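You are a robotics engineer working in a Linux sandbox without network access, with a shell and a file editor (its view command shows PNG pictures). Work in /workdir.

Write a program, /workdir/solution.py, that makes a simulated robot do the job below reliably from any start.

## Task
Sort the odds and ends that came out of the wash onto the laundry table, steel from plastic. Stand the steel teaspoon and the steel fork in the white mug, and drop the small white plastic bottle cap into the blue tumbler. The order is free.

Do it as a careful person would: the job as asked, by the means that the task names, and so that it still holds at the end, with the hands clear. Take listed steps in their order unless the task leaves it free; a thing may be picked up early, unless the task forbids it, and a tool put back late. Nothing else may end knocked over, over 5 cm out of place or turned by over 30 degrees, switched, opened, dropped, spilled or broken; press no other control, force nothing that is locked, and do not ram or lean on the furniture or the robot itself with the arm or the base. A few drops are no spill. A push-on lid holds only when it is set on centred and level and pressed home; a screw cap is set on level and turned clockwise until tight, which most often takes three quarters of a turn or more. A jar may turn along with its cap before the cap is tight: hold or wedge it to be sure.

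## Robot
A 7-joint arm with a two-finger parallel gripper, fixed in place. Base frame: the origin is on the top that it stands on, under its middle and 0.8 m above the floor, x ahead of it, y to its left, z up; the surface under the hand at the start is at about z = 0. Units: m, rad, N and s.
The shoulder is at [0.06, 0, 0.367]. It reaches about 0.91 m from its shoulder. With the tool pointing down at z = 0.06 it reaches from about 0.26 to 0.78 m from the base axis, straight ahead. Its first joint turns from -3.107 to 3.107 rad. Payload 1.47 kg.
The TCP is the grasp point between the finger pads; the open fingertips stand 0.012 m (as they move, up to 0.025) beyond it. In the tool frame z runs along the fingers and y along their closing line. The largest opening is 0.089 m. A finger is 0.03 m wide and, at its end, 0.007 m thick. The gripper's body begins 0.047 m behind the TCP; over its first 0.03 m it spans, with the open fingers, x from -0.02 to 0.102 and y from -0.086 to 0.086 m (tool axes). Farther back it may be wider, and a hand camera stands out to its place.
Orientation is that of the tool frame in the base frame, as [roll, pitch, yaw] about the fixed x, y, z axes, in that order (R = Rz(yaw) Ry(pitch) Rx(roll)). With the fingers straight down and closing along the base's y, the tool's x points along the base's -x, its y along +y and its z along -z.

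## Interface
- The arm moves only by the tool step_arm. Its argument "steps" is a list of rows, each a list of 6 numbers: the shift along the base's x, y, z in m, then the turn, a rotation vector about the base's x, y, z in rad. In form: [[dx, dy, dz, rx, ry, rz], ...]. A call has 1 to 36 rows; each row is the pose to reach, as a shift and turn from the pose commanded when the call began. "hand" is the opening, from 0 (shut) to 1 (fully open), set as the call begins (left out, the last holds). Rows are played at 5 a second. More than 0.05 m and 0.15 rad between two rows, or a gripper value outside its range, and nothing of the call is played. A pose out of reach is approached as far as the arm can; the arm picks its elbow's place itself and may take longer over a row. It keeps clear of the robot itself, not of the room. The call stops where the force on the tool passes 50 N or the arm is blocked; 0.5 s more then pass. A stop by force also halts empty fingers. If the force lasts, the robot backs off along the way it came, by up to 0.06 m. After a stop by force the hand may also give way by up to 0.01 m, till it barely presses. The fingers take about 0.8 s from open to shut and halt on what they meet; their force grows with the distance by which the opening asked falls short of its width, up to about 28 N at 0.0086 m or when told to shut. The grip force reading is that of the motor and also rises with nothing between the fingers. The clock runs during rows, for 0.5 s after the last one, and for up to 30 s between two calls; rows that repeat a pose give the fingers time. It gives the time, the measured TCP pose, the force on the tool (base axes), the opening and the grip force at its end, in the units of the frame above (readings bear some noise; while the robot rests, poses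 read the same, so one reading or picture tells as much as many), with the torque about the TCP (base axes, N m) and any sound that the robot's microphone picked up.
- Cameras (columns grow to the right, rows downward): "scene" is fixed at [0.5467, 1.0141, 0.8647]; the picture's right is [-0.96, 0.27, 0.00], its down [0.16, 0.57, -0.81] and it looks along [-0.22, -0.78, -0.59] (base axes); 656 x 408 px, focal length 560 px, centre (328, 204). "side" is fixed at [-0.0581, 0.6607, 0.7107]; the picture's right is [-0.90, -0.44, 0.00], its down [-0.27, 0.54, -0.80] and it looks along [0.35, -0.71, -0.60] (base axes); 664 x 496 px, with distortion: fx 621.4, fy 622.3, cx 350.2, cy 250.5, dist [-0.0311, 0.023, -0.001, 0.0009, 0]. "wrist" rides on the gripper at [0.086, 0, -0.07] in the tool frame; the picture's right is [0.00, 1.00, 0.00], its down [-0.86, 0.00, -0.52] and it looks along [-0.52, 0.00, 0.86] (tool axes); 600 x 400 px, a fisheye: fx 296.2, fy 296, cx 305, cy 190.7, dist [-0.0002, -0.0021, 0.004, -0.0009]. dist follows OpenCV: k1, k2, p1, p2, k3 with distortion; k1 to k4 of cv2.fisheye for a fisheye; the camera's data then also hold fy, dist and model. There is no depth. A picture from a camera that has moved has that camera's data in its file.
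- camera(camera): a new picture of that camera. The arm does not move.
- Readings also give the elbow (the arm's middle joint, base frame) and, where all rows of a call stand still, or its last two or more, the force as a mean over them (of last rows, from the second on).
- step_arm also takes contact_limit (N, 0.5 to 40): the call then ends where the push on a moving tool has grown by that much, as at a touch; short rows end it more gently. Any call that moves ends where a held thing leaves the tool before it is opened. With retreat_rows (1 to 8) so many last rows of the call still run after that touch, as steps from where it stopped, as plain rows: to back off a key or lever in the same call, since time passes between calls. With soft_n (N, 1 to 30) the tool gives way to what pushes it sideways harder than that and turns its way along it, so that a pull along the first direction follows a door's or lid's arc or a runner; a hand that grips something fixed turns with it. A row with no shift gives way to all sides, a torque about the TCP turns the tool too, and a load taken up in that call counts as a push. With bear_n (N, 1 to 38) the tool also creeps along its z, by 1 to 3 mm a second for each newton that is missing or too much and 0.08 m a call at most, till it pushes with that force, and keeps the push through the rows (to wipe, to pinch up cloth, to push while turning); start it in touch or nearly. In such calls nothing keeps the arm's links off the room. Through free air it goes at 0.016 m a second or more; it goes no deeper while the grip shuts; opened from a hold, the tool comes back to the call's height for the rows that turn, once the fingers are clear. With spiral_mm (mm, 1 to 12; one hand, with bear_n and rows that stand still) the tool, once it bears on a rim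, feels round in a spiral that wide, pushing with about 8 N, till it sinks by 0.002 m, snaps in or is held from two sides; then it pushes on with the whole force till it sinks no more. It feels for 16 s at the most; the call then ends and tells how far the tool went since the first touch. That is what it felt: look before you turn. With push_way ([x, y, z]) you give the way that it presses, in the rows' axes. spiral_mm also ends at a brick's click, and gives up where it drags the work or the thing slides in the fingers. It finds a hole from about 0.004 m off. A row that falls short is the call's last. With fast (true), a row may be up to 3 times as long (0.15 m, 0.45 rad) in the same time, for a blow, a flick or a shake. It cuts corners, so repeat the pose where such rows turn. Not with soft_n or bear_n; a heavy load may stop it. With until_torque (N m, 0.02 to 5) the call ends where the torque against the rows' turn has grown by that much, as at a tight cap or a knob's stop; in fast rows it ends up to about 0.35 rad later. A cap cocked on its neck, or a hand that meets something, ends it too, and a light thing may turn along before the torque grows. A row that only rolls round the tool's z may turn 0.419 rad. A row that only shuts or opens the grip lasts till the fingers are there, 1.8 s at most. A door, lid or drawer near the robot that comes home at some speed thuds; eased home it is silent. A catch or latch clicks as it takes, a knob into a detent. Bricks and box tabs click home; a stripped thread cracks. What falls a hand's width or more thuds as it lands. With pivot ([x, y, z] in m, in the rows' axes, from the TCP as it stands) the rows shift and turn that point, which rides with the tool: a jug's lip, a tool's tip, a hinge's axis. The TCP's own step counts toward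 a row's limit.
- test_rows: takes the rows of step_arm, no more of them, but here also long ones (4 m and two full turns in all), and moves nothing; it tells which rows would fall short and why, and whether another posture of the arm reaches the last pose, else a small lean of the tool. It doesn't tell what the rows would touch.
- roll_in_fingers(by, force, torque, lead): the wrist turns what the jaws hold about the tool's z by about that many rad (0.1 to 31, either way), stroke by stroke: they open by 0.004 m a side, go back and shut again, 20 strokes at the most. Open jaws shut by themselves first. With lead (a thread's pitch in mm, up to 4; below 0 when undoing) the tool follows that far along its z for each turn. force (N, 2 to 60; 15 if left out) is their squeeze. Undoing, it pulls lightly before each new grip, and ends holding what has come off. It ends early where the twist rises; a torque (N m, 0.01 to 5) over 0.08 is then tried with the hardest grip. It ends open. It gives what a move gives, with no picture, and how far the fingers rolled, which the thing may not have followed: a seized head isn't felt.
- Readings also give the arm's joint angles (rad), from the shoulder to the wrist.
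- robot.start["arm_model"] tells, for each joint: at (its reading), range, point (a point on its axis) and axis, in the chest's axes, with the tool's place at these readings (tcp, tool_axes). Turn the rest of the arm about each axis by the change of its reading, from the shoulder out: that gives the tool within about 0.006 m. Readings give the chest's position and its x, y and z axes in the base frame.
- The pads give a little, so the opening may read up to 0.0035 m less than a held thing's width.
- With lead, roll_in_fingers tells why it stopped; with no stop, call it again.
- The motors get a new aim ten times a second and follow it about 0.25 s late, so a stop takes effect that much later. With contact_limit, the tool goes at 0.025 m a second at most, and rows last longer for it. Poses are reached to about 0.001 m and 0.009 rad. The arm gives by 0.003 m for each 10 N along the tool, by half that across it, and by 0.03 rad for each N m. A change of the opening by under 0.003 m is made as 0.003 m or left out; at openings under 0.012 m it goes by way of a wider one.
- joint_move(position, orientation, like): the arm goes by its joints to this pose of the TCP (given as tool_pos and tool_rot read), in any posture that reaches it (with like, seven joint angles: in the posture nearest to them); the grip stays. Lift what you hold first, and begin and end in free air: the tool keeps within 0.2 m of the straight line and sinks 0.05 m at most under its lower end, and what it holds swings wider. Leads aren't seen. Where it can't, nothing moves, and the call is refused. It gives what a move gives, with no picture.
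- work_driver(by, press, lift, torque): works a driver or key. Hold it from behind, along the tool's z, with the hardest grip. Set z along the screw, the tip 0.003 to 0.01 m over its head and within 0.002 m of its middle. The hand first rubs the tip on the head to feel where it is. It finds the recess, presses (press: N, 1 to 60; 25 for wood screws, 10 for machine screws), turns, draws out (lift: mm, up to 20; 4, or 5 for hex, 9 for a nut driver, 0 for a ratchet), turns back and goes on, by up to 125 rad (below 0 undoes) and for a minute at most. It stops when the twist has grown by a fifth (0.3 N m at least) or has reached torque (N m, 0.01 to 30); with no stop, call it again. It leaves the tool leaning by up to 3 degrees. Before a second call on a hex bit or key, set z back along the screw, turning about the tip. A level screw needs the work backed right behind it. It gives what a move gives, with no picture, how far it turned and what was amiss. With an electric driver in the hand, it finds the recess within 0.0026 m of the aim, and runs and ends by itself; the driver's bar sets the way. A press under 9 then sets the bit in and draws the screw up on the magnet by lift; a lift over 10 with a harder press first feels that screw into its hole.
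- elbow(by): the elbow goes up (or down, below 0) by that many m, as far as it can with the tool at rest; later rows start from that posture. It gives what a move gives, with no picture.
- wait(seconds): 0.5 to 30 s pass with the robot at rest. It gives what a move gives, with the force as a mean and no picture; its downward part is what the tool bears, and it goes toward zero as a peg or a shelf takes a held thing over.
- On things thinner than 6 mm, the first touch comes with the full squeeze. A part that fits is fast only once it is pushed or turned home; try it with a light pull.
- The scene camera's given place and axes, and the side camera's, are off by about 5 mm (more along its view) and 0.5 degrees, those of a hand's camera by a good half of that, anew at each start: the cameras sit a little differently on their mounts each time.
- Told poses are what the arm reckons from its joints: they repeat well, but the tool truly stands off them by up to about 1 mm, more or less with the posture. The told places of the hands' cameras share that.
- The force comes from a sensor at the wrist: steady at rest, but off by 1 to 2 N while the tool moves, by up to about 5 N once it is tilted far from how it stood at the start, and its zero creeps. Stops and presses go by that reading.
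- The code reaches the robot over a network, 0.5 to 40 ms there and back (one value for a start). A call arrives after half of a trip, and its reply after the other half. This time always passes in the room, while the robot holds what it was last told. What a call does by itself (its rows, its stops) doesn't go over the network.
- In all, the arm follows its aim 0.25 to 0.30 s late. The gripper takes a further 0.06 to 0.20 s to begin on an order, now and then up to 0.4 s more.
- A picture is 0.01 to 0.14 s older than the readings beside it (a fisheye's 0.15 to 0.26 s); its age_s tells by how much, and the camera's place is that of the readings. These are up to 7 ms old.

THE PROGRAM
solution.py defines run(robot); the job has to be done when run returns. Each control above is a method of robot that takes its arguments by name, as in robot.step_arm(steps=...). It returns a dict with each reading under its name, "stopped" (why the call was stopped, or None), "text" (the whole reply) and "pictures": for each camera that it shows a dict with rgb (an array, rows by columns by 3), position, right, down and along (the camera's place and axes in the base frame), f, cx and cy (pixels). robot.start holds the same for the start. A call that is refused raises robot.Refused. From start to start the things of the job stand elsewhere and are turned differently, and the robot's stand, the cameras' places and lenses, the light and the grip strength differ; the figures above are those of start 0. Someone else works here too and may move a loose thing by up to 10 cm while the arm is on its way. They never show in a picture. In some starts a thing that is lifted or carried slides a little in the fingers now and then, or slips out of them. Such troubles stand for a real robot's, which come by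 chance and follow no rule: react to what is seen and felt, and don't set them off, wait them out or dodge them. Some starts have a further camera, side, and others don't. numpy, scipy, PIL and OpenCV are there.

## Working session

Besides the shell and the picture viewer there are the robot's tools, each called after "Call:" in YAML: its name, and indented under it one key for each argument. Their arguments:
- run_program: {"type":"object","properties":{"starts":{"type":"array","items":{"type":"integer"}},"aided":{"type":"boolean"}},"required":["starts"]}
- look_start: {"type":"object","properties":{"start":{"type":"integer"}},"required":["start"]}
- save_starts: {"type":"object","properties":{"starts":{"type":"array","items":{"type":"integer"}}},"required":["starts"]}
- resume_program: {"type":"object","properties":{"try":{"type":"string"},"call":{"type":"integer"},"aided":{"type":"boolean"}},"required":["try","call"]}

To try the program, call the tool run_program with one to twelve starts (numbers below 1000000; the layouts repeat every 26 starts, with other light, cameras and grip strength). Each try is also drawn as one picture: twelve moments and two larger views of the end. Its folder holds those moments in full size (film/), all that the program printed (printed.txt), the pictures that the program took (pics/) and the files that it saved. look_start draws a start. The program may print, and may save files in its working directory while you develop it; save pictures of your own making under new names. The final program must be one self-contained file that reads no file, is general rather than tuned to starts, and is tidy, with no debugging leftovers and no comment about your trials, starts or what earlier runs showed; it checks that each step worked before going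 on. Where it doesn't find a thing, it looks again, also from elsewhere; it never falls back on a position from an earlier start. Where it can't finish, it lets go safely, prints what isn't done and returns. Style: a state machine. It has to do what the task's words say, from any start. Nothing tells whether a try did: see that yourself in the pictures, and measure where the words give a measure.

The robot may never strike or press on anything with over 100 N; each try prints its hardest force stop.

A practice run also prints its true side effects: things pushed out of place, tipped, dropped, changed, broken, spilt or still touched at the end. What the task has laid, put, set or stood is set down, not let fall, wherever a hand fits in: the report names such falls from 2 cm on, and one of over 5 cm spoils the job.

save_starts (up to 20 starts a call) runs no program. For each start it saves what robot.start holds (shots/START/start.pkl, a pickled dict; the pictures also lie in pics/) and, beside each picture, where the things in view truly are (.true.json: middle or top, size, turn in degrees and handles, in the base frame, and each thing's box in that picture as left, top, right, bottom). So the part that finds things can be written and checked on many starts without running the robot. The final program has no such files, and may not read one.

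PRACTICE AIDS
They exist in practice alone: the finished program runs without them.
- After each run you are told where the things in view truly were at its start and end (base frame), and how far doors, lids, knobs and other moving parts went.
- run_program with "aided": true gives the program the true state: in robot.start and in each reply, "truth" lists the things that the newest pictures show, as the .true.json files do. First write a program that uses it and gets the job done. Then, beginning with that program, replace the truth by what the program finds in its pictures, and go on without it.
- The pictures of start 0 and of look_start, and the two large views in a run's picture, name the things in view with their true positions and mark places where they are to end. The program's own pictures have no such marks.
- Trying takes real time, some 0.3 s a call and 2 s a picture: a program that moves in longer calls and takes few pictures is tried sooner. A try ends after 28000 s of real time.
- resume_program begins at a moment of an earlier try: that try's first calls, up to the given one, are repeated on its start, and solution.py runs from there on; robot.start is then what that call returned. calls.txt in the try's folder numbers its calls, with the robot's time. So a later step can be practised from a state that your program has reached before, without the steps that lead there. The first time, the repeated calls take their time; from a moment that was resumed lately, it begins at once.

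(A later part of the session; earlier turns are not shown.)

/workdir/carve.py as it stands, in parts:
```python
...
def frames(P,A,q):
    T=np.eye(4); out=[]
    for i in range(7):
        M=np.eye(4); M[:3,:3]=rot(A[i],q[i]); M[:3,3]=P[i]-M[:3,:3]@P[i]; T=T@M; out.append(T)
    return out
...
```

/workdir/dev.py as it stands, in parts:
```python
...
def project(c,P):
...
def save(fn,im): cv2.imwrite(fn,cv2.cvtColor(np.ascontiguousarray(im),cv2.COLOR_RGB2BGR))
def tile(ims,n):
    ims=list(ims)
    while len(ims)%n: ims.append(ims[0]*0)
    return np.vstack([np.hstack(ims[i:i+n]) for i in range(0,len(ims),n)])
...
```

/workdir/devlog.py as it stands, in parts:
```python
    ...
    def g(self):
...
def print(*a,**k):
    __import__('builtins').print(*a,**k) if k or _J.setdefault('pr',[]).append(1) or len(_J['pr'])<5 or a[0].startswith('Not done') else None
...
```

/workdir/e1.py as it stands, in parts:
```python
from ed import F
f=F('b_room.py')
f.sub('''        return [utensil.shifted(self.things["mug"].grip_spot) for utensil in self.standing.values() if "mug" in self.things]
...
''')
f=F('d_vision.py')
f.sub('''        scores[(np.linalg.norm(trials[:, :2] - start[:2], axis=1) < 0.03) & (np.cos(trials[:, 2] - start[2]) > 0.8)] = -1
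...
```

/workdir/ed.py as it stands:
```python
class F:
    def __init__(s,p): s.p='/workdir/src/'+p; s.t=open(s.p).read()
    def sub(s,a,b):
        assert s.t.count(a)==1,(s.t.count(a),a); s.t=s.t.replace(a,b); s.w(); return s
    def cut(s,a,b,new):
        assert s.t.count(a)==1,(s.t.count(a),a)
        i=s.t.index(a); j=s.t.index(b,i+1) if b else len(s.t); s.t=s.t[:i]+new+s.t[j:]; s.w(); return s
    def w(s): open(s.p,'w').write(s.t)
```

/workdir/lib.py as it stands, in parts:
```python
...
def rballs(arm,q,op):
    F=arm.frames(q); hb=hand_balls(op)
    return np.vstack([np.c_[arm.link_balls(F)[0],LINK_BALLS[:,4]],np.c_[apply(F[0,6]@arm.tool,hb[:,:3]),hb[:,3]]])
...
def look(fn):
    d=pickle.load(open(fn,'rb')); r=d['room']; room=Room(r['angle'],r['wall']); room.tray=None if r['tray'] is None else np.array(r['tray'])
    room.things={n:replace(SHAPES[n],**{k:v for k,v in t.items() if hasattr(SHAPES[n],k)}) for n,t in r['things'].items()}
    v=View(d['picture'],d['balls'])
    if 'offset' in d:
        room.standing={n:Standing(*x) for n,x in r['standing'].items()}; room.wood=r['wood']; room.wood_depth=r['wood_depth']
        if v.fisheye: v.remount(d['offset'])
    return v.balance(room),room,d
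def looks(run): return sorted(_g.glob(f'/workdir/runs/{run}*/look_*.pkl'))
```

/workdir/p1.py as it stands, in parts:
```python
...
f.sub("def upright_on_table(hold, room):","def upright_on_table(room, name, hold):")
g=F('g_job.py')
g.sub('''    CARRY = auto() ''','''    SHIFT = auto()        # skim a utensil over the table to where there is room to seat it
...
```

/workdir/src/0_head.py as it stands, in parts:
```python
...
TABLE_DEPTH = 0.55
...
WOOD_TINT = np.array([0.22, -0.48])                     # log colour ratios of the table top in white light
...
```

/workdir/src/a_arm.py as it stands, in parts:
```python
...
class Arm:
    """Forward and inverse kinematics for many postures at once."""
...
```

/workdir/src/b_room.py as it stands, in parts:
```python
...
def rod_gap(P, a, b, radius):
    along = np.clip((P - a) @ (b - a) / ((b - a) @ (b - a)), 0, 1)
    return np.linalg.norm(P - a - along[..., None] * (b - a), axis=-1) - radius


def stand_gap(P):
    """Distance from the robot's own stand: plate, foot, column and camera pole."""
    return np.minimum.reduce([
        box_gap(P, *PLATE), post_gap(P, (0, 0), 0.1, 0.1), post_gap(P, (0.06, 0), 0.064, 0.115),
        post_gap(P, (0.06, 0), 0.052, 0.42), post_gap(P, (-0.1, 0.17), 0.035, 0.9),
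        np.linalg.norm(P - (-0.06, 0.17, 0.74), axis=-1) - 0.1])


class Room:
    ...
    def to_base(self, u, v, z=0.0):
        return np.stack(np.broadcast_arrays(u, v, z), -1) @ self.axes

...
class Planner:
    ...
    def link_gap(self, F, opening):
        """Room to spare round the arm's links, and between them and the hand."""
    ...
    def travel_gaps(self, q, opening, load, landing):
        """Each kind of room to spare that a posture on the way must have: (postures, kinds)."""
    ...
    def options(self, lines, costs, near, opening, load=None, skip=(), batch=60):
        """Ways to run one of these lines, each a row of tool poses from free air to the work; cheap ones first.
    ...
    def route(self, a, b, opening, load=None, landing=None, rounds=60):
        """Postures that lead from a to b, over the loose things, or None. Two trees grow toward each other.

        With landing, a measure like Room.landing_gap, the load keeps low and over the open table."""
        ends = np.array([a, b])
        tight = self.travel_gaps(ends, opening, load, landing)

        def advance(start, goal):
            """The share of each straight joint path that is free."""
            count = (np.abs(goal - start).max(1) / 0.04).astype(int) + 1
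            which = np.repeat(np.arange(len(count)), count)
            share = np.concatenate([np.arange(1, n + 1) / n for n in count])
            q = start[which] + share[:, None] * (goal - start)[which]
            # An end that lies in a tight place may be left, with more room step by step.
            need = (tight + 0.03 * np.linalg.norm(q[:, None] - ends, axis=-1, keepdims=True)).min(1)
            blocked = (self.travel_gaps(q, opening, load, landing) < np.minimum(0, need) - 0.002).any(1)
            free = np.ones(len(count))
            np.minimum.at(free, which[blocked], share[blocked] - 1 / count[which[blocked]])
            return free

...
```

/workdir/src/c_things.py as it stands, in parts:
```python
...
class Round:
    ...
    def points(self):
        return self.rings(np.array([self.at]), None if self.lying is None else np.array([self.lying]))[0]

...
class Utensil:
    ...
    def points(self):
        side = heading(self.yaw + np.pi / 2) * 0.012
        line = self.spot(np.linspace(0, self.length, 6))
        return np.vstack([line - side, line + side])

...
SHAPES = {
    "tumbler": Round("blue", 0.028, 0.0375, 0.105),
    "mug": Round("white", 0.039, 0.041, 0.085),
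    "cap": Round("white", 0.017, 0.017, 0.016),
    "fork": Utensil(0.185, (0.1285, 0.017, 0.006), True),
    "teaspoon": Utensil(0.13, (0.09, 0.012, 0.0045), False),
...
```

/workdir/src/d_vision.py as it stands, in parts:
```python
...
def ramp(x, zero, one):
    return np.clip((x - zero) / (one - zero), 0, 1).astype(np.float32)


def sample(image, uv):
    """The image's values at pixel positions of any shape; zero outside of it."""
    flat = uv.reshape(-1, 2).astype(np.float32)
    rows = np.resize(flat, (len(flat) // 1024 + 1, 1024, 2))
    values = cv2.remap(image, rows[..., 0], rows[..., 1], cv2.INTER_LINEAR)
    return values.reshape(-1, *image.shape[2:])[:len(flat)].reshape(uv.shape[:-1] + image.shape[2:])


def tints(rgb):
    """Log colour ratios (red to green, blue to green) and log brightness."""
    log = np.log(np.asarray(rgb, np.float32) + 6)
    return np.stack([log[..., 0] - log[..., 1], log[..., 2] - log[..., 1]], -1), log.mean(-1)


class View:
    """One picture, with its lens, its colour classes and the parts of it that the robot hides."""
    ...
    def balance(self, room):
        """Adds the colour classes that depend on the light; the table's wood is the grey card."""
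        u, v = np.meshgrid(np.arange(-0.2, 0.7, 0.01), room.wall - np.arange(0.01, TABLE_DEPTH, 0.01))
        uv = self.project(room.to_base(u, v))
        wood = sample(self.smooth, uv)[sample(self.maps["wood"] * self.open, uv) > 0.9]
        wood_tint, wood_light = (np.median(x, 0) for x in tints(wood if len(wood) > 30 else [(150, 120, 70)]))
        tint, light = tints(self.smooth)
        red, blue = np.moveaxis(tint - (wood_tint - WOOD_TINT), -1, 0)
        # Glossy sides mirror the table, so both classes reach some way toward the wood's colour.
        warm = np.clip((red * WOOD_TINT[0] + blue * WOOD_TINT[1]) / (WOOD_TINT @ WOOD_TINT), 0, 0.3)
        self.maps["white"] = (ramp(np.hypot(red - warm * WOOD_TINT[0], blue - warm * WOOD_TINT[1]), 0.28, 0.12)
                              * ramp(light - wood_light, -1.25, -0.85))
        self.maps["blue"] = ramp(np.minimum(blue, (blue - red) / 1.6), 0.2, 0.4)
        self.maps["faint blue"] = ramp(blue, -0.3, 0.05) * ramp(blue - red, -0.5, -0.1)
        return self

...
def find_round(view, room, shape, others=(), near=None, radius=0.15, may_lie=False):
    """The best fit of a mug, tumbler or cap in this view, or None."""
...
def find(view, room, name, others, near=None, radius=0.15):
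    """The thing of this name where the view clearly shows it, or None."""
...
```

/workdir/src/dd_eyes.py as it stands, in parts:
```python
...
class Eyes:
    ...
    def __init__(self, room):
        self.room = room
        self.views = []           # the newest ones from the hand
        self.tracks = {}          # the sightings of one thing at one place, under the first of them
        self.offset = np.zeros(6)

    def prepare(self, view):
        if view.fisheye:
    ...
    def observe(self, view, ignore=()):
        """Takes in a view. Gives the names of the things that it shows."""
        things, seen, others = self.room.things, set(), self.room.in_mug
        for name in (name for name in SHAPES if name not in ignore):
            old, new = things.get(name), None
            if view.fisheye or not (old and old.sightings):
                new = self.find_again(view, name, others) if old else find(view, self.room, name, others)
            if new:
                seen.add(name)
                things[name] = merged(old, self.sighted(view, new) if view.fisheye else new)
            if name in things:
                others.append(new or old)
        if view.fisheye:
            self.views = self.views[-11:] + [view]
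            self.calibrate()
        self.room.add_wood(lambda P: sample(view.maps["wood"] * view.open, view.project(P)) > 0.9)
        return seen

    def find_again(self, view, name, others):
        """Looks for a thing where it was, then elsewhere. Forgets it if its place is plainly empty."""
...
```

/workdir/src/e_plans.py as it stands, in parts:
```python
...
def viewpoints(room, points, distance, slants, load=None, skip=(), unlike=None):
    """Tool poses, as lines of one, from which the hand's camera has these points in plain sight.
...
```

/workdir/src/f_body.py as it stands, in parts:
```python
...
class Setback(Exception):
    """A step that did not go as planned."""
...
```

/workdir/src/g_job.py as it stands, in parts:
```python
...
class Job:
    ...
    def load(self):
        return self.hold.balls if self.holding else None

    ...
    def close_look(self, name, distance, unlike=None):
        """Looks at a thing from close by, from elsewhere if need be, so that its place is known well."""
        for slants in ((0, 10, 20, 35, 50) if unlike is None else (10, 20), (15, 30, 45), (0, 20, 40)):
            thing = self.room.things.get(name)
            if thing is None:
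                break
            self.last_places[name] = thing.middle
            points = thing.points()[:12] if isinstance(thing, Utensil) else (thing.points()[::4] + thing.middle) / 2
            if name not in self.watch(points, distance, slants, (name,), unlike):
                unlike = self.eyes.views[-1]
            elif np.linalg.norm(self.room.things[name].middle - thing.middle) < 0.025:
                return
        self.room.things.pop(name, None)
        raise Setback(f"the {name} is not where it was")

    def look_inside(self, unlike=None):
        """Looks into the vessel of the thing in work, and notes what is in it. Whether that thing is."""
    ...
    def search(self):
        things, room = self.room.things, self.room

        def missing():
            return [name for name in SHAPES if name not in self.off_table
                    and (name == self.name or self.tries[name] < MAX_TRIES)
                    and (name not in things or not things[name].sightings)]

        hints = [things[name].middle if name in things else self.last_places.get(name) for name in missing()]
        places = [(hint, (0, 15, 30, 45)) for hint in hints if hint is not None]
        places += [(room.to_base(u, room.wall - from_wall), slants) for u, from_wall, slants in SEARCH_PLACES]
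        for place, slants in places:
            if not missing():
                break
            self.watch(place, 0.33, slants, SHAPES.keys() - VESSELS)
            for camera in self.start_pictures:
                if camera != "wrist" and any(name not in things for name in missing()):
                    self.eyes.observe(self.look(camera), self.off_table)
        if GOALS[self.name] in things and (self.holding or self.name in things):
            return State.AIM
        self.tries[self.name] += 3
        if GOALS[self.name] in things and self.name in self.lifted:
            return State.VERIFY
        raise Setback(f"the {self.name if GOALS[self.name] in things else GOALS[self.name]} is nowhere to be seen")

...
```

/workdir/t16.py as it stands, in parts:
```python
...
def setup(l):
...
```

View /workdir/pics/a.png

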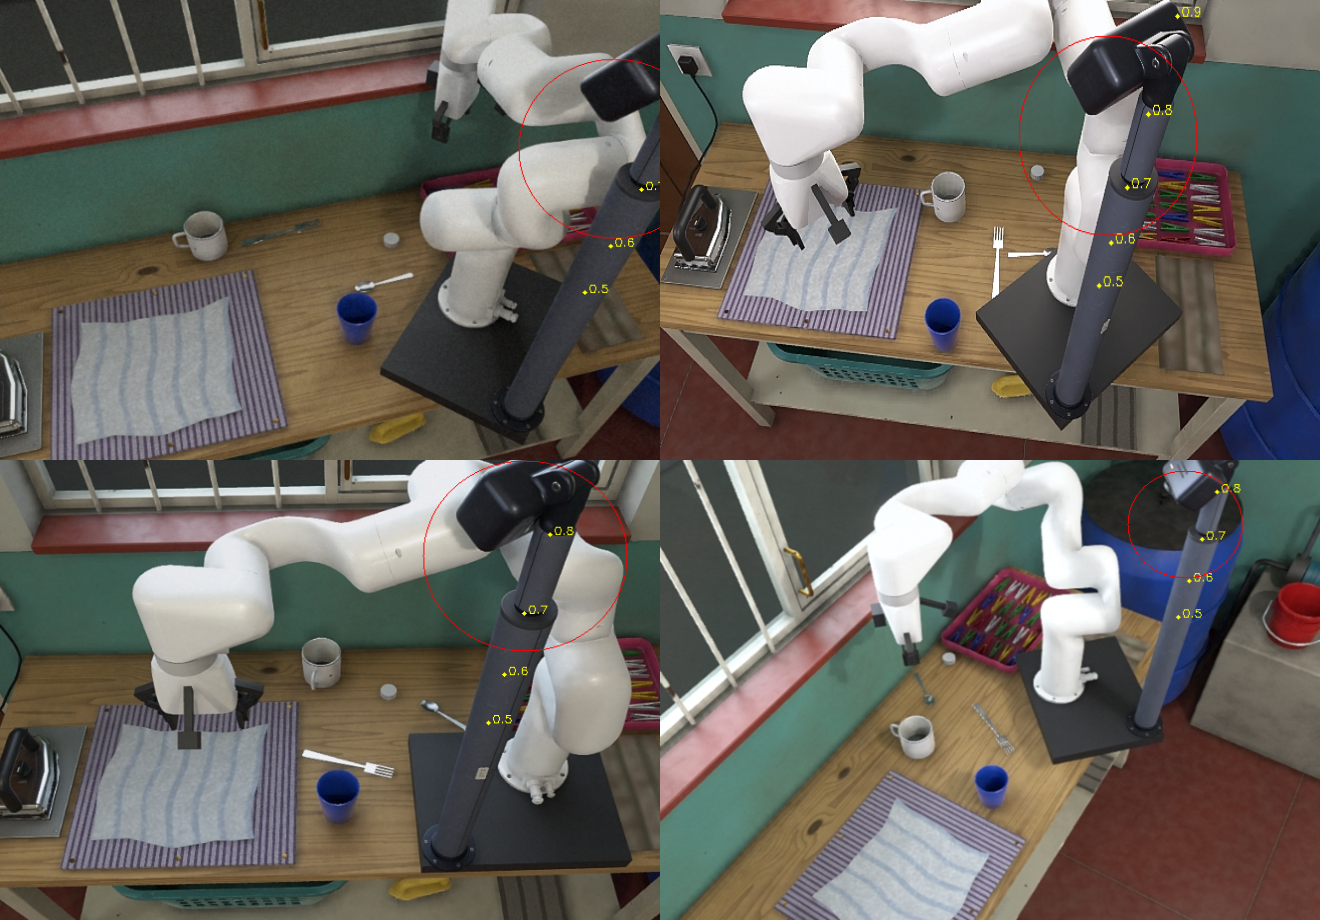

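```bash
cd /workdir; cat > e.py <<'E'
from ed import F
f=F('b_room.py')
f.sub("np.linalg.norm(P - (-0.06, 0.17, 0.74), axis=-1) - 0.1])","rod_gap(P, np.array([-0.055, 0.1, 0.845]), np.array([-0.055, 0.24, 0.845]), 0.055)])")
f.sub("plate, foot, column and camera pole.","plate, foot, column, and the pole with its head.")
f.sub("""        tight = self.travel_gaps(ends, opening, load, landing)
""","""        tight = self.travel_gaps(ends, opening, load, landing)
        widening = np.r_[0.1, np.full(tight.shape[1] - 1, 0.03)]
""")
f.sub("need = (tight + 0.03 * np.linalg","need = (tight + widening * np.linalg")
E
python e.py; cat > t45.py <<'E'
from lib import *
ims=[]
for s,n in ((30,'side'),(25,'scene'),(20,'side'),(11,'side')):
    st,_=load(s); arm=Arm(st); v=View(st['pictures'][n],rballs(arm,st['joint angles'],0.089)); im=v.rgb.copy()
    for y in (0.1,0.17,0.24):
        c=np.array([-0.055,y,0.845]); p=v.project(c).round().astype(int); cv2.circle(im,tuple(p.tolist()),int(0.055*v.focal[0]/((c-v.position)@v.axes[2])),(255,0,0),1)
    ims.append(cv2.resize(im,(660,460))[:230])
save('pics/a.png',tile(ims,2))
E
OMP_NUM_THREADS=1 python t45.py
```

```text
(no output)
```

View /workdir/pics/a.png

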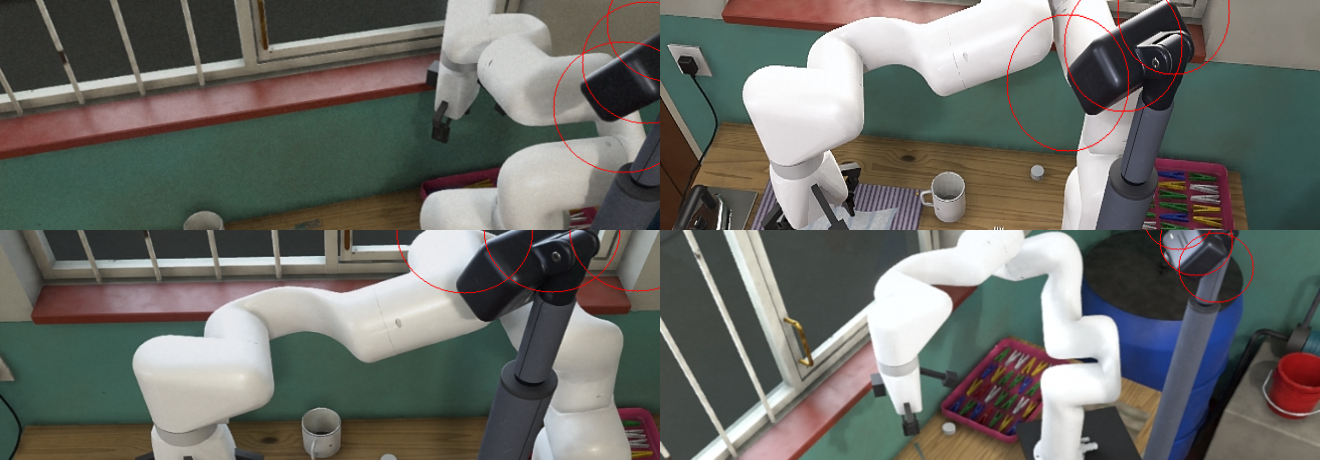

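```bash
cd /workdir; cat > e.py <<'E'
from ed import F
f=F('b_room.py')
f.sub("rod_gap(P, np.array([-0.055, 0.1, 0.845]), np.array([-0.055, 0.24, 0.845]), 0.055)])","np.linalg.norm(P - (-0.09, 0.17, 0.845), axis=-1) - 0.085])")
E
python e.py; sed -i 's/for y in (0.1,0.17,0.24)/for y in (0.17,)/; s/\[-0.055,y,0.845\]/[-0.09,y,0.845]/; s/int(0.055\*/int(0.085*/' t45.py; OMP_NUM_THREADS=1 python t45.py
cat > t46.py <<'E'
from t16 import *
def one3(a):
    s,q=a; job=setup(s%26); room=job.room; st,_=load(s); arm=job.planner.arm
    if s>25: job.planner.arm=arm=Arm(st)
    q=np.array(st['joint angles'] if q is None else q); job.body.q=q
    out=[]
    for u in (0.28,0.2):
        best=list(islice(job.options(viewpoints(room,np.atleast_2d(room.to_base(u,room.wall-0.22)),0.36,(0,15)),0.089,None),3))
        for L,p,c in best:
            r=job.planner.route(q,p[0],0.089)
            if r is None: out.append(None); continue
            Q=np.vstack([np.linspace(a,b,30) for a,b in zip([q,*r],r)]); g=job.planner.link_gap(arm.frames(Q),0.089)
            out.append((len(r),round(g.min()*1000)))
    return s,round(job.planner.link_gap(arm.frames(q),0.089)[0]*1000),out
if __name__=='__main__':
    A=[(18,[-0.859,-0.726,0.117,2.583,0.082,1.283,2.347]),(18,[-0.958,-0.805,0.377,2.581,0.208,1.283,2.044])]+[(s,None) for s in (46,30,31,21,6,5,0)]
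    with Pool(2) as p:
        for r in p.imap(one3,A): print(r,flush=True)
E
OMP_NUM_THREADS=1 python t46.py
```

```text
(18, -18, [(1, -18), (2, -18), (2, -18), (2, -18), (1, -18), (2, -18)])
(18, -24, [(2, -24), (2, -24), (2, -24), (2, -24), (2, -24), (2, -24)])
(46, 58, [(1, 33), (1, 54), (1, 50), (1, 33), (1, 51), (1, 50)])
(30, -4, [(1, -4), (1, -4), (2, -4), (1, -4), (1, -4), (2, -4)])
(31, 29, [(1, 27), (1, 28), (1, 29), (1, 28), (1, 28), (1, 29)])
(21, 56, [(1, 32), (1, 54), (1, 50), (1, 32), (1, 51), (1, 50)])
(6, 33, [(1, 33), (1, 33), (1, 33), (1, 33), (1, 33), (1, 33)])
(5, 24, [(2, 20), (2, 24), (2, 22), (1, 23), (2, 20), (2, 15)])
(0, 46, [(1, 8), (1, 0), (3, -2), (1, 18), (1, 0), (2, -1)])
```

View /workdir/pics/a.png

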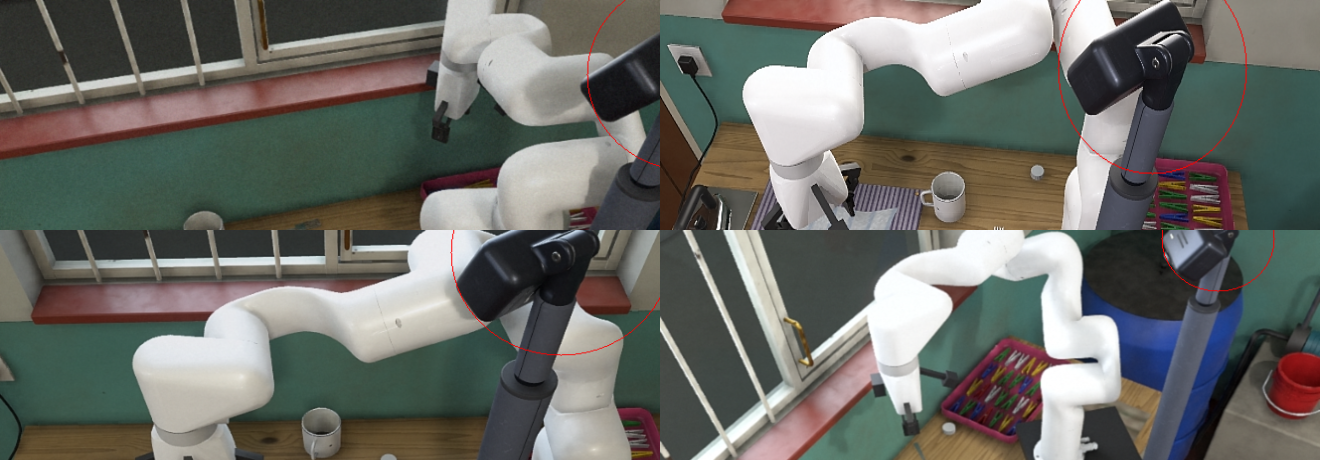

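```bash
cd /workdir; grep -nE "STATE|SETBACK|MOVED|OBS" runs/043_start2017/log.txt | sed -n 1,70p | cut -c1-170 | grep -v "STATE recover\|STATE choose" | head -48
```

```text
1:STATE start None [-0s]
2:   OBS *cap 0.99 e=5 d=6.0 | *fork 0.93 e=5 d=4.7 dy=0 | *teas 0.91 e=6 d=3.0 dy=-1 6.6s [0. 0. 0. 0. 0. 0.] wall 0.452 -44.2 tray 0.053 0.188
3:   OBS cap 0.99 e=5 d=6.0 | fork 0.93 e=5 d=4.7 dy=0 | teas 0.91 e=6 d=3.0 dy=-1 | *tumb 1.00 e=12 d=2.5 | *mug 0.91 e=11 [0.5733 0.1072] 0.1s [0. 0. 0. 0. 0. 0.] wall 
4:   OBS cap 0.99 e=5 d=6.0 | fork 0.93 e=5 d=4.7 dy=0 | teas 0.91 e=6 d=3.0 dy=-1 | *tumb 0.98 e=15 d=2.3 | *mug 0.91 e=11 [0.5733 0.1072] 0.1s [0. 0. 0. 0. 0. 0.] wall 
14:   OBS *cap 1.00 e=6 d=2.5 | *fork 0.95 e=5 d=0.4 dy=0 | *teas 0.89 e=6 d=3.2 dy=2 | *tumb 0.63 e=19 d=10.1 | mug 0.91 e=11 d=6.0 ears10 0.8s [ 2.6  0.6 -0.3 -0.6  2.4
19:   OBS *cap 1.00 e=5 d=1.2 | *fork 0.94 e=4 d=0.8 dy=0 | *teas 0.92 e=5 d=0.8 dy=-0 | *tumb 0.91 e=6 d=3.5 | *mug 0.89 e=7 d=2.2 ears7 0.8s [ 4.   0.   3.7 -0.9  2.5 -
21:STATE search cap [46s]
22:STATE aim cap [46s]
26:   OBS cap 1.00 e=5 d=0.3 | fork 0.94 e=4 d=0.9 dy=0 | *teas 0.91 e=5 d=0.1 dy=0 | *tumb 1.00 e=3 d=1.6 | mug 0.89 e=7 d=0.5 ears7 0.7s [ 3.8  0.2  5.8 -0.   3.2 -1. ]
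28:STATE inspect cap [59s]
32:   OBS *cap 1.00 e=3 d=0.1 | fork 0.94 e=4 d=0.9 dy=0 | teas 0.91 e=5 d=0.2 dy=0 | tumb 1.00 e=3 d=1.6 | mug 0.89 e=7 d=0.2 ears7 0.9s [ 3.4  0.1  5.9 -0.1  4.  -0.3] 
33:STATE approach cap [69s]
39:   OBS *cap 0.96 e=2 d=0.7 | fork 0.94 e=4 d=1.0 dy=0 | teas 0.91 e=5 d=0.1 dy=0 | tumb 1.00 e=3 d=1.7 | mug 0.89 e=7 d=1.0 ears7 1.3s [ 2.6 -0.7  5.1 -2.5  5.4 -0.3] 
40:STATE grasp cap [87s]
45:STATE carry cap [109s]
51:SETBACK cap carry the arm did not arrive: the held thing left the tool; the commanded pose is now the measured one
53:STATE verify cap [122s]
54:   MOVED cap [0.328, 0.336, 0.017] -> [0.308, 0.357, 0.017] -46.0 90
58:   OBS fork 0.94 e=4 d=1.0 dy=0 | teas 0.91 e=5 d=0.1 dy=0 | *tumb 1.00 e=3 d=2.2 | mug 0.89 e=7 d=1.0 ears7 2.7s [ 2.7 -0.7  5.1 -2.5  5.3 -0.3] wall 0.446 -45.0 tray
65:   OBS fork 0.94 e=4 d=1.0 dy=0 | teas 0.91 e=5 d=0.1 dy=0 | *tumb 1.00 e=3 d=1.7 | mug 0.89 e=7 d=1.1 ears7 1.6s [ 2.7 -0.5  5.1 -2.1  5.2 -0.6] wall 0.448 -44.7 tray
67:SETBACK cap verify it is not to be seen in the tumbler
70:STATE search cap [161s]
73:   OBS *fork 0.94 e=4 d=0.9 dy=0 | *teas 0.79 e=6 d=0.5 dy=-1 | tumb 1.00 e=3 d=1.7 | mug 0.89 e=7 d=1.3 ears7 1.0s [ 3.  -0.4  4.7 -1.7  4.1  0. ] wall 0.448 -44.7 tr
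75:   OBS fork 0.94 e=4 d=0.9 dy=0 | teas 0.79 e=6 d=0.5 dy=-1 | tumb 1.00 e=3 d=1.7 | mug 0.89 e=7 d=1.3 ears7 0.5s [ 3.  -0.4  4.7 -1.7  4.1  0. ] wall 0.448 -44.7 tray
77:   OBS fork 0.94 e=4 d=0.9 dy=0 | teas 0.79 e=6 d=0.5 dy=-1 | tumb 1.00 e=3 d=1.7 | mug 0.89 e=7 d=1.3 ears7 0.8s [ 3.  -0.4  4.7 -1.7  4.1  0. ] wall 0.448 -44.7 tray
80:   OBS fork 0.94 e=4 d=0.9 dy=0 | *teas 0.92 e=4 d=0.6 dy=-0 | tumb 1.00 e=3 d=1.7 | mug 0.89 e=7 d=1.3 ears7 | *cap 0.83 e=4 d=285.6 1.8s [ 3.  -0.4  4.7 -1.7  4.2 -0
81:STATE aim cap [197s]
84:   OBS *fork 0.94 e=4 d=1.1 dy=0 | *teas 0.92 e=4 d=0.9 dy=-0 | *tumb 1.00 e=3 d=1.9 | mug 0.89 e=7 d=0.9 ears7 | cap 0.83 e=4 d=285.4 1.3s [ 2.9 -0.5  5.1 -1.9  4.9 -
86:STATE inspect cap [209s]
89:   OBS *fork 0.92 e=4 d=1.1 dy=0 | *teas 0.90 e=3 d=0.7 dy=0 | tumb 1.00 e=3 d=1.9 | *mug 0.92 e=5 d=0.9 ears5 | cap 0.83 e=4 d=285.5 1.4s [ 2.8 -0.4  5.  -1.8  5.2 -0
95:   OBS fork 0.92 e=4 d=1.1 dy=0 | *teas 0.90 e=3 d=0.8 dy=0 | tumb 1.00 e=3 d=1.9 | mug 0.92 e=5 d=0.9 ears5 | cap 0.83 e=4 d=285.5 2.8s [ 2.7 -0.4  5.  -1.7  5.2 -0.6
101:   OBS *fork 0.93 e=4 d=1.0 dy=0 | *teas 0.90 e=3 d=0.6 dy=0 | tumb 1.00 e=3 d=1.9 | *mug 0.93 e=5 d=1.0 ears5 | cap 0.83 e=4 d=285.6 3.0s [ 2.7 -0.3  5.  -1.7  5.4 -
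102:SETBACK cap inspect the cap is not where it was
105:STATE search cap [273s]
108:   OBS *fork 0.92 e=4 d=1.1 dy=-0 | *teas 0.92 e=4 d=0.3 dy=0 | tumb 1.00 e=3 d=1.9 | *mug 0.90 e=5 d=0.9 ears5 2.0s [ 2.6 -0.4  5.  -1.9  5.6 -0.7] wall 0.446 -44.7 
110:   OBS fork 0.92 e=4 d=1.1 dy=-0 | teas 0.92 e=4 d=0.3 dy=0 | tumb 1.00 e=3 d=1.9 | mug 0.90 e=5 d=0.9 ears5 0.4s [ 2.6 -0.4  5.  -1.9  5.6 -0.7] wall 0.446 -44.7 tra
112:   OBS fork 0.92 e=4 d=1.1 dy=-0 | teas 0.92 e=4 d=0.3 dy=0 | tumb 1.00 e=3 d=1.9 | mug 0.90 e=5 d=0.9 ears5 0.8s [ 2.6 -0.4  5.  -1.9  5.6 -0.7] wall 0.446 -44.7 tra
115:   OBS fork 0.92 e=4 d=1.1 dy=-0 | *teas 0.89 e=4 d=0.3 dy=0 | tumb 1.00 e=3 d=1.9 | mug 0.90 e=5 d=0.9 ears5 | *cap 0.81 e=4 d=284.6 2.0s [ 2.6 -0.4  5.  -1.9  5.6 -
116:STATE aim cap [305s]
119:   OBS fork 0.92 e=4 d=1.1 dy=-0 | *teas 0.89 e=4 d=0.3 dy=0 | *tumb 1.00 e=3 d=2.1 | mug 0.90 e=5 d=0.9 ears5 | cap 0.81 e=4 d=284.6 0.9s [ 2.6 -0.4  5.1 -1.9  5.8 -
121:STATE inspect cap [317s]
124:   OBS *fork 0.93 e=4 d=1.1 dy=0 | *teas 0.91 e=3 d=0.3 dy=-0 | tumb 1.00 e=3 d=2.1 | *mug 0.93 e=5 d=0.9 ears5 | cap 0.81 e=4 d=284.6 1.3s [ 2.6 -0.4  5.1 -1.8  5.9 
130:   OBS fork 0.93 e=4 d=1.1 dy=0 | *teas 0.91 e=3 d=0.3 dy=-0 | tumb 1.00 e=3 d=2.1 | mug 0.93 e=5 d=0.9 ears5 | cap 0.81 e=4 d=284.6 1.6s [ 2.5 -0.4  5.1 -1.8  5.9 -1
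136:   OBS *fork 0.93 e=4 d=0.9 dy=0 | *teas 0.90 e=3 d=0.4 dy=0 | tumb 1.00 e=3 d=2.1 | *mug 0.94 e=5 d=0.9 ears5 | cap 0.81 e=4 d=284.6 1.4s [ 2.5 -0.4  5.  -1.8  6.  -
137:SETBACK cap inspect the cap is not where it was
140:STATE search cap [375s]
143:   OBS *fork 0.94 e=4 d=0.9 dy=0 | *teas 0.93 e=4 d=0.5 dy=0 | tumb 1.00 e=3 d=2.1 | mug 0.94 e=5 d=0.9 ears5 1.7s [ 2.5 -0.4  5.  -1.8  5.9 -1. ] wall 0.446 -44.7 tr
145:   OBS fork 0.94 e=4 d=0.9 dy=0 | teas 0.93 e=4 d=0.5 dy=0 | tumb 1.00 e=3 d=2.1 | mug 0.94 e=5 d=0.9 ears5 0.8s [ 2.5 -0.4  5.  -1.8  5.9 -1. ] wall 0.446 -44.7 tray
```

```bash
cd /workdir; cat > t47.py <<'E'
from lib import *
ims=[]; c=np.array([0.308,0.357,0.017])
for fn in looks('043_start2017'):
    v,room,d=look(fn); tr=d['truth'].get('cap')
    if not v.fisheye or tr is None or np.linalg.norm(np.array(tr['centre'])-c)>0.005: continue
    uv=v.project(c)
    if not(20<uv[0]<580 and 20<uv[1]<380) or sample(v.open,uv[None])[0]<0.5: continue
    others=[t for n,t in room.things.items() if n!='cap']
    a=find_round(v,room,SHAPES['cap'],others,may_lie=True); b=find_round(v,room,SHAPES['cap'],others,c[:2],0.02,may_lie=True)
    print(fn[-7:-4],d['state'],d['name'],'dist %.2f'%np.linalg.norm(c-v.position),'all',a and (round(a.score,2),np.array(a.at),a.lying),'near',b and (round(b.score,2),np.array(b.at),b.lying),tr['yaw'],tr['tilt'])
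    if len(ims)<12:
        x,y=uv.round().astype(int); pad=lambda im:cv2.copyMakeBorder(im,40,40,40,40,0)[y:y+80,x:x+80]
        ims+=[cv2.resize(pad(v.rgb),(200,200)),cv2.resize(pad(np.dstack([v.maps['white']*255]*3).astype(np.uint8)),(200,200))]
    elif int(fn[-7:-4])>130: break
save('pics/a.png',tile(ims,6))
E
OMP_NUM_THREADS=1 python t47.py
```

```text
038 verify cap dist 0.35 all (0.45, array([0.317, 0.363]), None) near (0.45, array([0.317, 0.363]), None) -46.0 90
044 verify cap dist 0.34 all (0.52, array([0.309, 0.358]), np.float64(3.9187902047863905)) near (0.52, array([0.309, 0.358]), np.float64(3.9187902047863905)) -46.0 90
054 search cap dist 0.39 all (0.39, array([0.312, 0.368]), None) near (0.39, array([0.312, 0.368]), None) -46.0 90
057 aim cap dist 0.35 all (0.44, array([0.309, 0.358]), np.float64(3.8887902047863907)) near (0.44, array([0.309, 0.358]), np.float64(3.8887902047863907)) -46.0 90
082 search cap dist 0.39 all (0.37, array([0.313, 0.366]), None) near (0.37, array([0.313, 0.366]), None) -46.0 90
085 aim cap dist 0.35 all (0.45, array([0.316, 0.364]), None) near (0.45, array([0.316, 0.364]), None) -46.0 90
013 approach teaspoon dist 0.38 all (0.5, array([ 0.022, -0.208]), np.float64(5.909586531581287)) near (0.48, array([0.309, 0.357]), np.float64(3.9097902047863906)) -46.0 90
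027 verify teaspoon dist 0.48 all (0.78, array([0.609, 0.151]), None) near (0.49, array([0.309, 0.357]), np.float64(3.875191429188092)) -46.0 90
103 search cap dist 0.43 all (0.39, array([0.31 , 0.366]), None) near (0.39, array([0.31 , 0.366]), None) -46.0 90
030 search cap dist 0.45 all (0.88, array([0.522, 0.079]), np.float64(2.1063951023931953)) near (0.41, array([0.308, 0.356]), np.float64(0.6735987755982988)) -46.0 90
039 search cap dist 0.38 all (0.36, array([0.313, 0.367]), None) near (0.36, array([0.313, 0.367]), None) -46.0 90
057 search cap dist 0.45 all (0.78, array([0.623, 0.149]), None) near (0.49, array([0.308, 0.356]), np.float64(3.89779020478639)) -46.0 90
079 search cap dist 0.34 all (0.54, array([0.309, 0.363]), None) near (0.58, array([0.309, 0.357]), np.float64(3.8571914291880915)) -46.0 90
093 verify cap dist 0.35 all (0.45, array([0.309, 0.358]), np.float64(3.8961914291880917)) near (0.44, array([0.309, 0.358]), np.float64(3.91879020478639)) -46.0 90
099 verify cap dist 0.37 all (0.42, array([0.317, 0.365]), None) near (0.42, array([0.317, 0.365]), None) -46.0 90
110 search cap dist 0.39 all (0.41, array([0.541, 0.166]), None) near (0.41, array([0.313, 0.367]), None) -46.0 90
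102 review cap dist 0.51 all (0.49, array([0.188, 0.184]), np.float64(0.8865987755982988)) near (0.39, array([0.312, 0.367]), None) -46.0 90
104 review cap dist 0.51 all (0.48, array([0.188, 0.184]), np.float64(3.9051914291880916)) near (0.39, array([0.311, 0.366]), None) -46.0 90
126 search cap dist 0.45 all (0.58, array([0.551, 0.043]), np.float64(-0.15)) near (0.49, array([0.309, 0.357]), np.float64(0.8055987755982987)) -46.0 90
143 search cap dist 0.34 all (0.57, array([0.308, 0.357]), np.float64(3.8841914291880917)) near (0.56, array([0.308, 0.357]), np.float64(0.7635987755982987)) -46.0 90
```

View /workdir/pics/a.png

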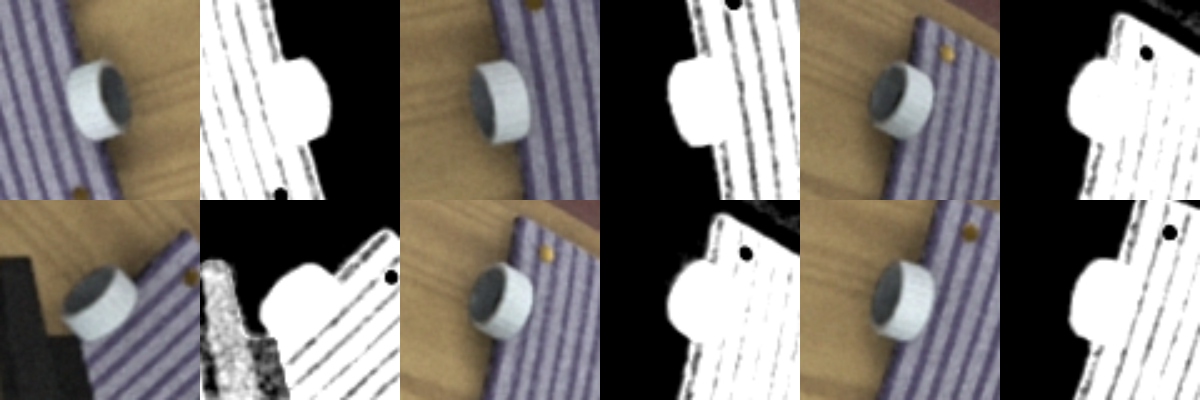

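```bash
cd /workdir; cp -r src old/src_046; cat > e.py <<'E'
from ed import F
f=F('d_vision.py')
f.sub("""        self.maps["blue"] = ramp(""","""        # The mat's pale stripes are not white; they lie between purple ones.
        purple, period = ramp(np.minimum(blue - 0.15, 2 * red + 0.1), 0.05, 0.15), 0.01 * self.focal[0] / self.position[2]
        disc = cv2.getStructuringElement(cv2.MORPH_ELLIPSE, (int(period) | 1,) * 2)
        self.maps["white"] *= 1 - cv2.morphologyEx(purple, cv2.MORPH_CLOSE, disc)
        self.maps["blue"] = ramp(""")
f=F('dd_eyes.py')
f.sub("""        self.offset = np.zeros(6)
""","""        self.offset = np.zeros(6)
        self.phantoms = {name: [] for name in SHAPES}      # what one view showed and a closer look did not
""")
f.sub("""                new = self.find_again(view, name, others) if old else find(view, self.room, name, others)
""","""                new = (self.find_again(view, name, others) if old
                       else find(view, self.room, name, others + self.phantoms[name]))
""")
f=F('g_job.py')
f.sub('''so that its place is known well."""
''','''so that its place is known well."""
        first = self.room.things.get(name)
''')
f.sub("""        self.room.things.pop(name, None)
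        raise Setback(f"the {name} is not where it was")""","""        self.room.things.pop(name, None)
        if first and len(first.sightings) < 2:
            self.eyes.phantoms[name].append(first)
        raise Setback(f"the {name} is not where it was")""")
f.sub("""        self.tries[self.name] += 3
""","""        self.tries[self.name] += 3
        for phantoms in self.eyes.phantoms.values():
            phantoms.clear()
""")
E
python e.py; OMP_NUM_THREADS=1 python t47.py
```

```text
038 verify cap dist 0.35 all (0.45, array([0.317, 0.363]), None) near (0.45, array([0.317, 0.363]), None) -46.0 90
044 verify cap dist 0.34 all (0.52, array([0.309, 0.358]), np.float64(3.9187902047863905)) near (0.52, array([0.309, 0.358]), np.float64(3.9187902047863905)) -46.0 90
054 search cap dist 0.39 all (0.39, array([0.312, 0.368]), None) near (0.39, array([0.312, 0.368]), None) -46.0 90
057 aim cap dist 0.35 all (0.44, array([0.309, 0.358]), np.float64(3.8887902047863907)) near (0.44, array([0.309, 0.358]), np.float64(3.8887902047863907)) -46.0 90
082 search cap dist 0.39 all (0.37, array([0.313, 0.366]), None) near (0.37, array([0.313, 0.366]), None) -46.0 90
085 aim cap dist 0.35 all (0.45, array([0.316, 0.364]), None) near (0.45, array([0.316, 0.364]), None) -46.0 90
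013 approach teaspoon dist 0.38 all (0.5, array([ 0.022, -0.208]), np.float64(5.909586531581287)) near (0.48, array([0.309, 0.357]), np.float64(3.9097902047863906)) -46.0 90
027 verify teaspoon dist 0.48 all (0.78, array([0.609, 0.151]), None) near (0.49, array([0.309, 0.357]), np.float64(3.875191429188092)) -46.0 90
103 search cap dist 0.43 all (0.39, array([0.31 , 0.366]), None) near (0.39, array([0.31 , 0.366]), None) -46.0 90
030 search cap dist 0.45 all (0.88, array([0.522, 0.079]), np.float64(2.1063951023931953)) near (0.41, array([0.308, 0.356]), np.float64(0.6735987755982988)) -46.0 90
039 search cap dist 0.38 all (0.36, array([0.313, 0.367]), None) near (0.36, array([0.313, 0.367]), None) -46.0 90
057 search cap dist 0.45 all (0.78, array([0.623, 0.149]), None) near (0.49, array([0.308, 0.356]), np.float64(3.89779020478639)) -46.0 90
079 search cap dist 0.34 all (0.54, array([0.309, 0.363]), None) near (0.58, array([0.309, 0.357]), np.float64(3.8571914291880915)) -46.0 90
093 verify cap dist 0.35 all (0.45, array([0.309, 0.358]), np.float64(3.8961914291880917)) near (0.44, array([0.309, 0.358]), np.float64(3.91879020478639)) -46.0 90
099 verify cap dist 0.37 all (0.42, array([0.317, 0.365]), None) near (0.42, array([0.317, 0.365]), None) -46.0 90
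110 search cap dist 0.39 all (0.41, array([0.541, 0.166]), None) near (0.41, array([0.313, 0.367]), None) -46.0 90
102 review cap dist 0.51 all (0.49, array([0.188, 0.184]), np.float64(0.8865987755982988)) near (0.39, array([0.312, 0.367]), None) -46.0 90
104 review cap dist 0.51 all (0.48, array([0.188, 0.184]), np.float64(3.9051914291880916)) near (0.39, array([0.311, 0.366]), None) -46.0 90
126 search cap dist 0.45 all (0.58, array([0.551, 0.043]), np.float64(-0.15)) near (0.49, array([0.309, 0.357]), np.float64(0.8055987755982987)) -46.0 90
143 search cap dist 0.34 all (0.57, array([0.308, 0.357]), np.float64(3.8841914291880917)) near (0.56, array([0.308, 0.357]), np.float64(0.7635987755982987)) -46.0 90
```

View /workdir/pics/a.png

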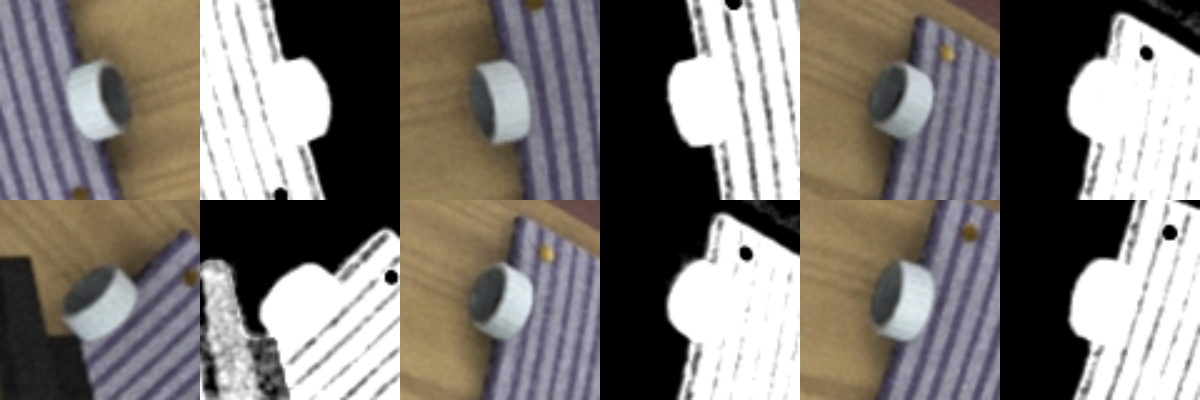

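```bash
cd /workdir; cat > t48.py <<'E'
from lib import *
import glob
def rb(v,room):
    u, w = np.meshgrid(np.arange(-0.2, 0.7, 0.01), room.wall - np.arange(0.01, TABLE_DEPTH, 0.01))
    uv = v.project(room.to_base(u, w)); wood = sample(v.smooth, uv)[sample(v.maps["wood"] * v.open, uv) > 0.9]
    wt=np.median(tints(wood)[0],0); return tints(v.smooth)[0]-(wt-WOOD_TINT)
for run in sorted(glob.glob('runs/04[36]_*')):
    n=0
    for fn in sorted(glob.glob(run+'/look_*.pkl'))[:8]:
        v,room,d=look(fn)
        if not v.fisheye or 'cap' not in room.things: continue
        T=rb(v,room); u,w=np.meshgrid(np.arange(0.45,0.475,0.001),room.wall-np.arange(0.25,0.4,0.003)); uv=v.project(room.to_base(u,w,0.008)); ok=sample(v.open,uv)>0.9
        uc=v.project((room.things['cap'].points()+2*room.things['cap'].middle)/3); okc=sample(v.open,uc)>0.9
        if ok.mean()<0.6 or okc.mean()<0.9: continue
        m=sample(T,uv)[ok]; c=sample(T,uc)
        print(run[-4:],'mat red',np.percentile(m[:,0],(10,50,90)).round(2),'blue',np.percentile(m[:,1],(10,50,90)).round(2),'sum',np.percentile(m.sum(1),(10,50,90)).round(2),'cap',np.median(c,0).round(2),np.percentile(c.sum(1),95).round(2))
        break
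E
OMP_NUM_THREADS=1 python t48.py
```

```text
2003 mat red [0.07 0.09 0.12] blue [-0.04 -0.    0.07] sum [0.03 0.08 0.19] cap [ 0.02 -0.12] -0.09
2011 mat red [0.07 0.09 0.12] blue [-0.03  0.    0.1 ] sum [0.04 0.09 0.21] cap [ 0.02 -0.12] -0.09
2013 mat red [0.07 0.08 0.11] blue [-0.02  0.02  0.1 ] sum [0.05 0.1  0.21] cap [ 0.01 -0.12] -0.1
2014 mat red [0.08 0.09 0.13] blue [-0.02  0.01  0.09] sum [0.05 0.11 0.22] cap [ 0.01 -0.1 ] -0.08
2015 mat red [0.15 0.2  0.22] blue [-0.47 -0.43 -0.03] sum [-0.25 -0.23  0.13] cap [ 0.01 -0.11] -0.09
2016 mat red [0.07 0.09 0.13] blue [-0.01  0.03  0.12] sum [0.06 0.12 0.25] cap [ 0.01 -0.1 ] -0.08
2017 mat red [0.2  0.21 0.22] blue [-0.46 -0.45 -0.43] sum [-0.26 -0.24 -0.22] cap [ 0.01 -0.13] -0.11
2018 mat red [-0.    0.21  0.22] blue [-0.47 -0.44 -0.14] sum [-0.26 -0.23 -0.13] cap [-0.01 -0.13] -0.13
2023 mat red [-0.93 -0.67  0.09] blue [-0.02  0.79  0.87] sum [-0.06  0.05  0.21] cap [ 0.   -0.11] -0.1
2026 mat red [0.07 0.09 0.13] blue [-0.01  0.04  0.11] sum [0.06 0.12 0.24] cap [-0.02 -0.11] -0.1
```

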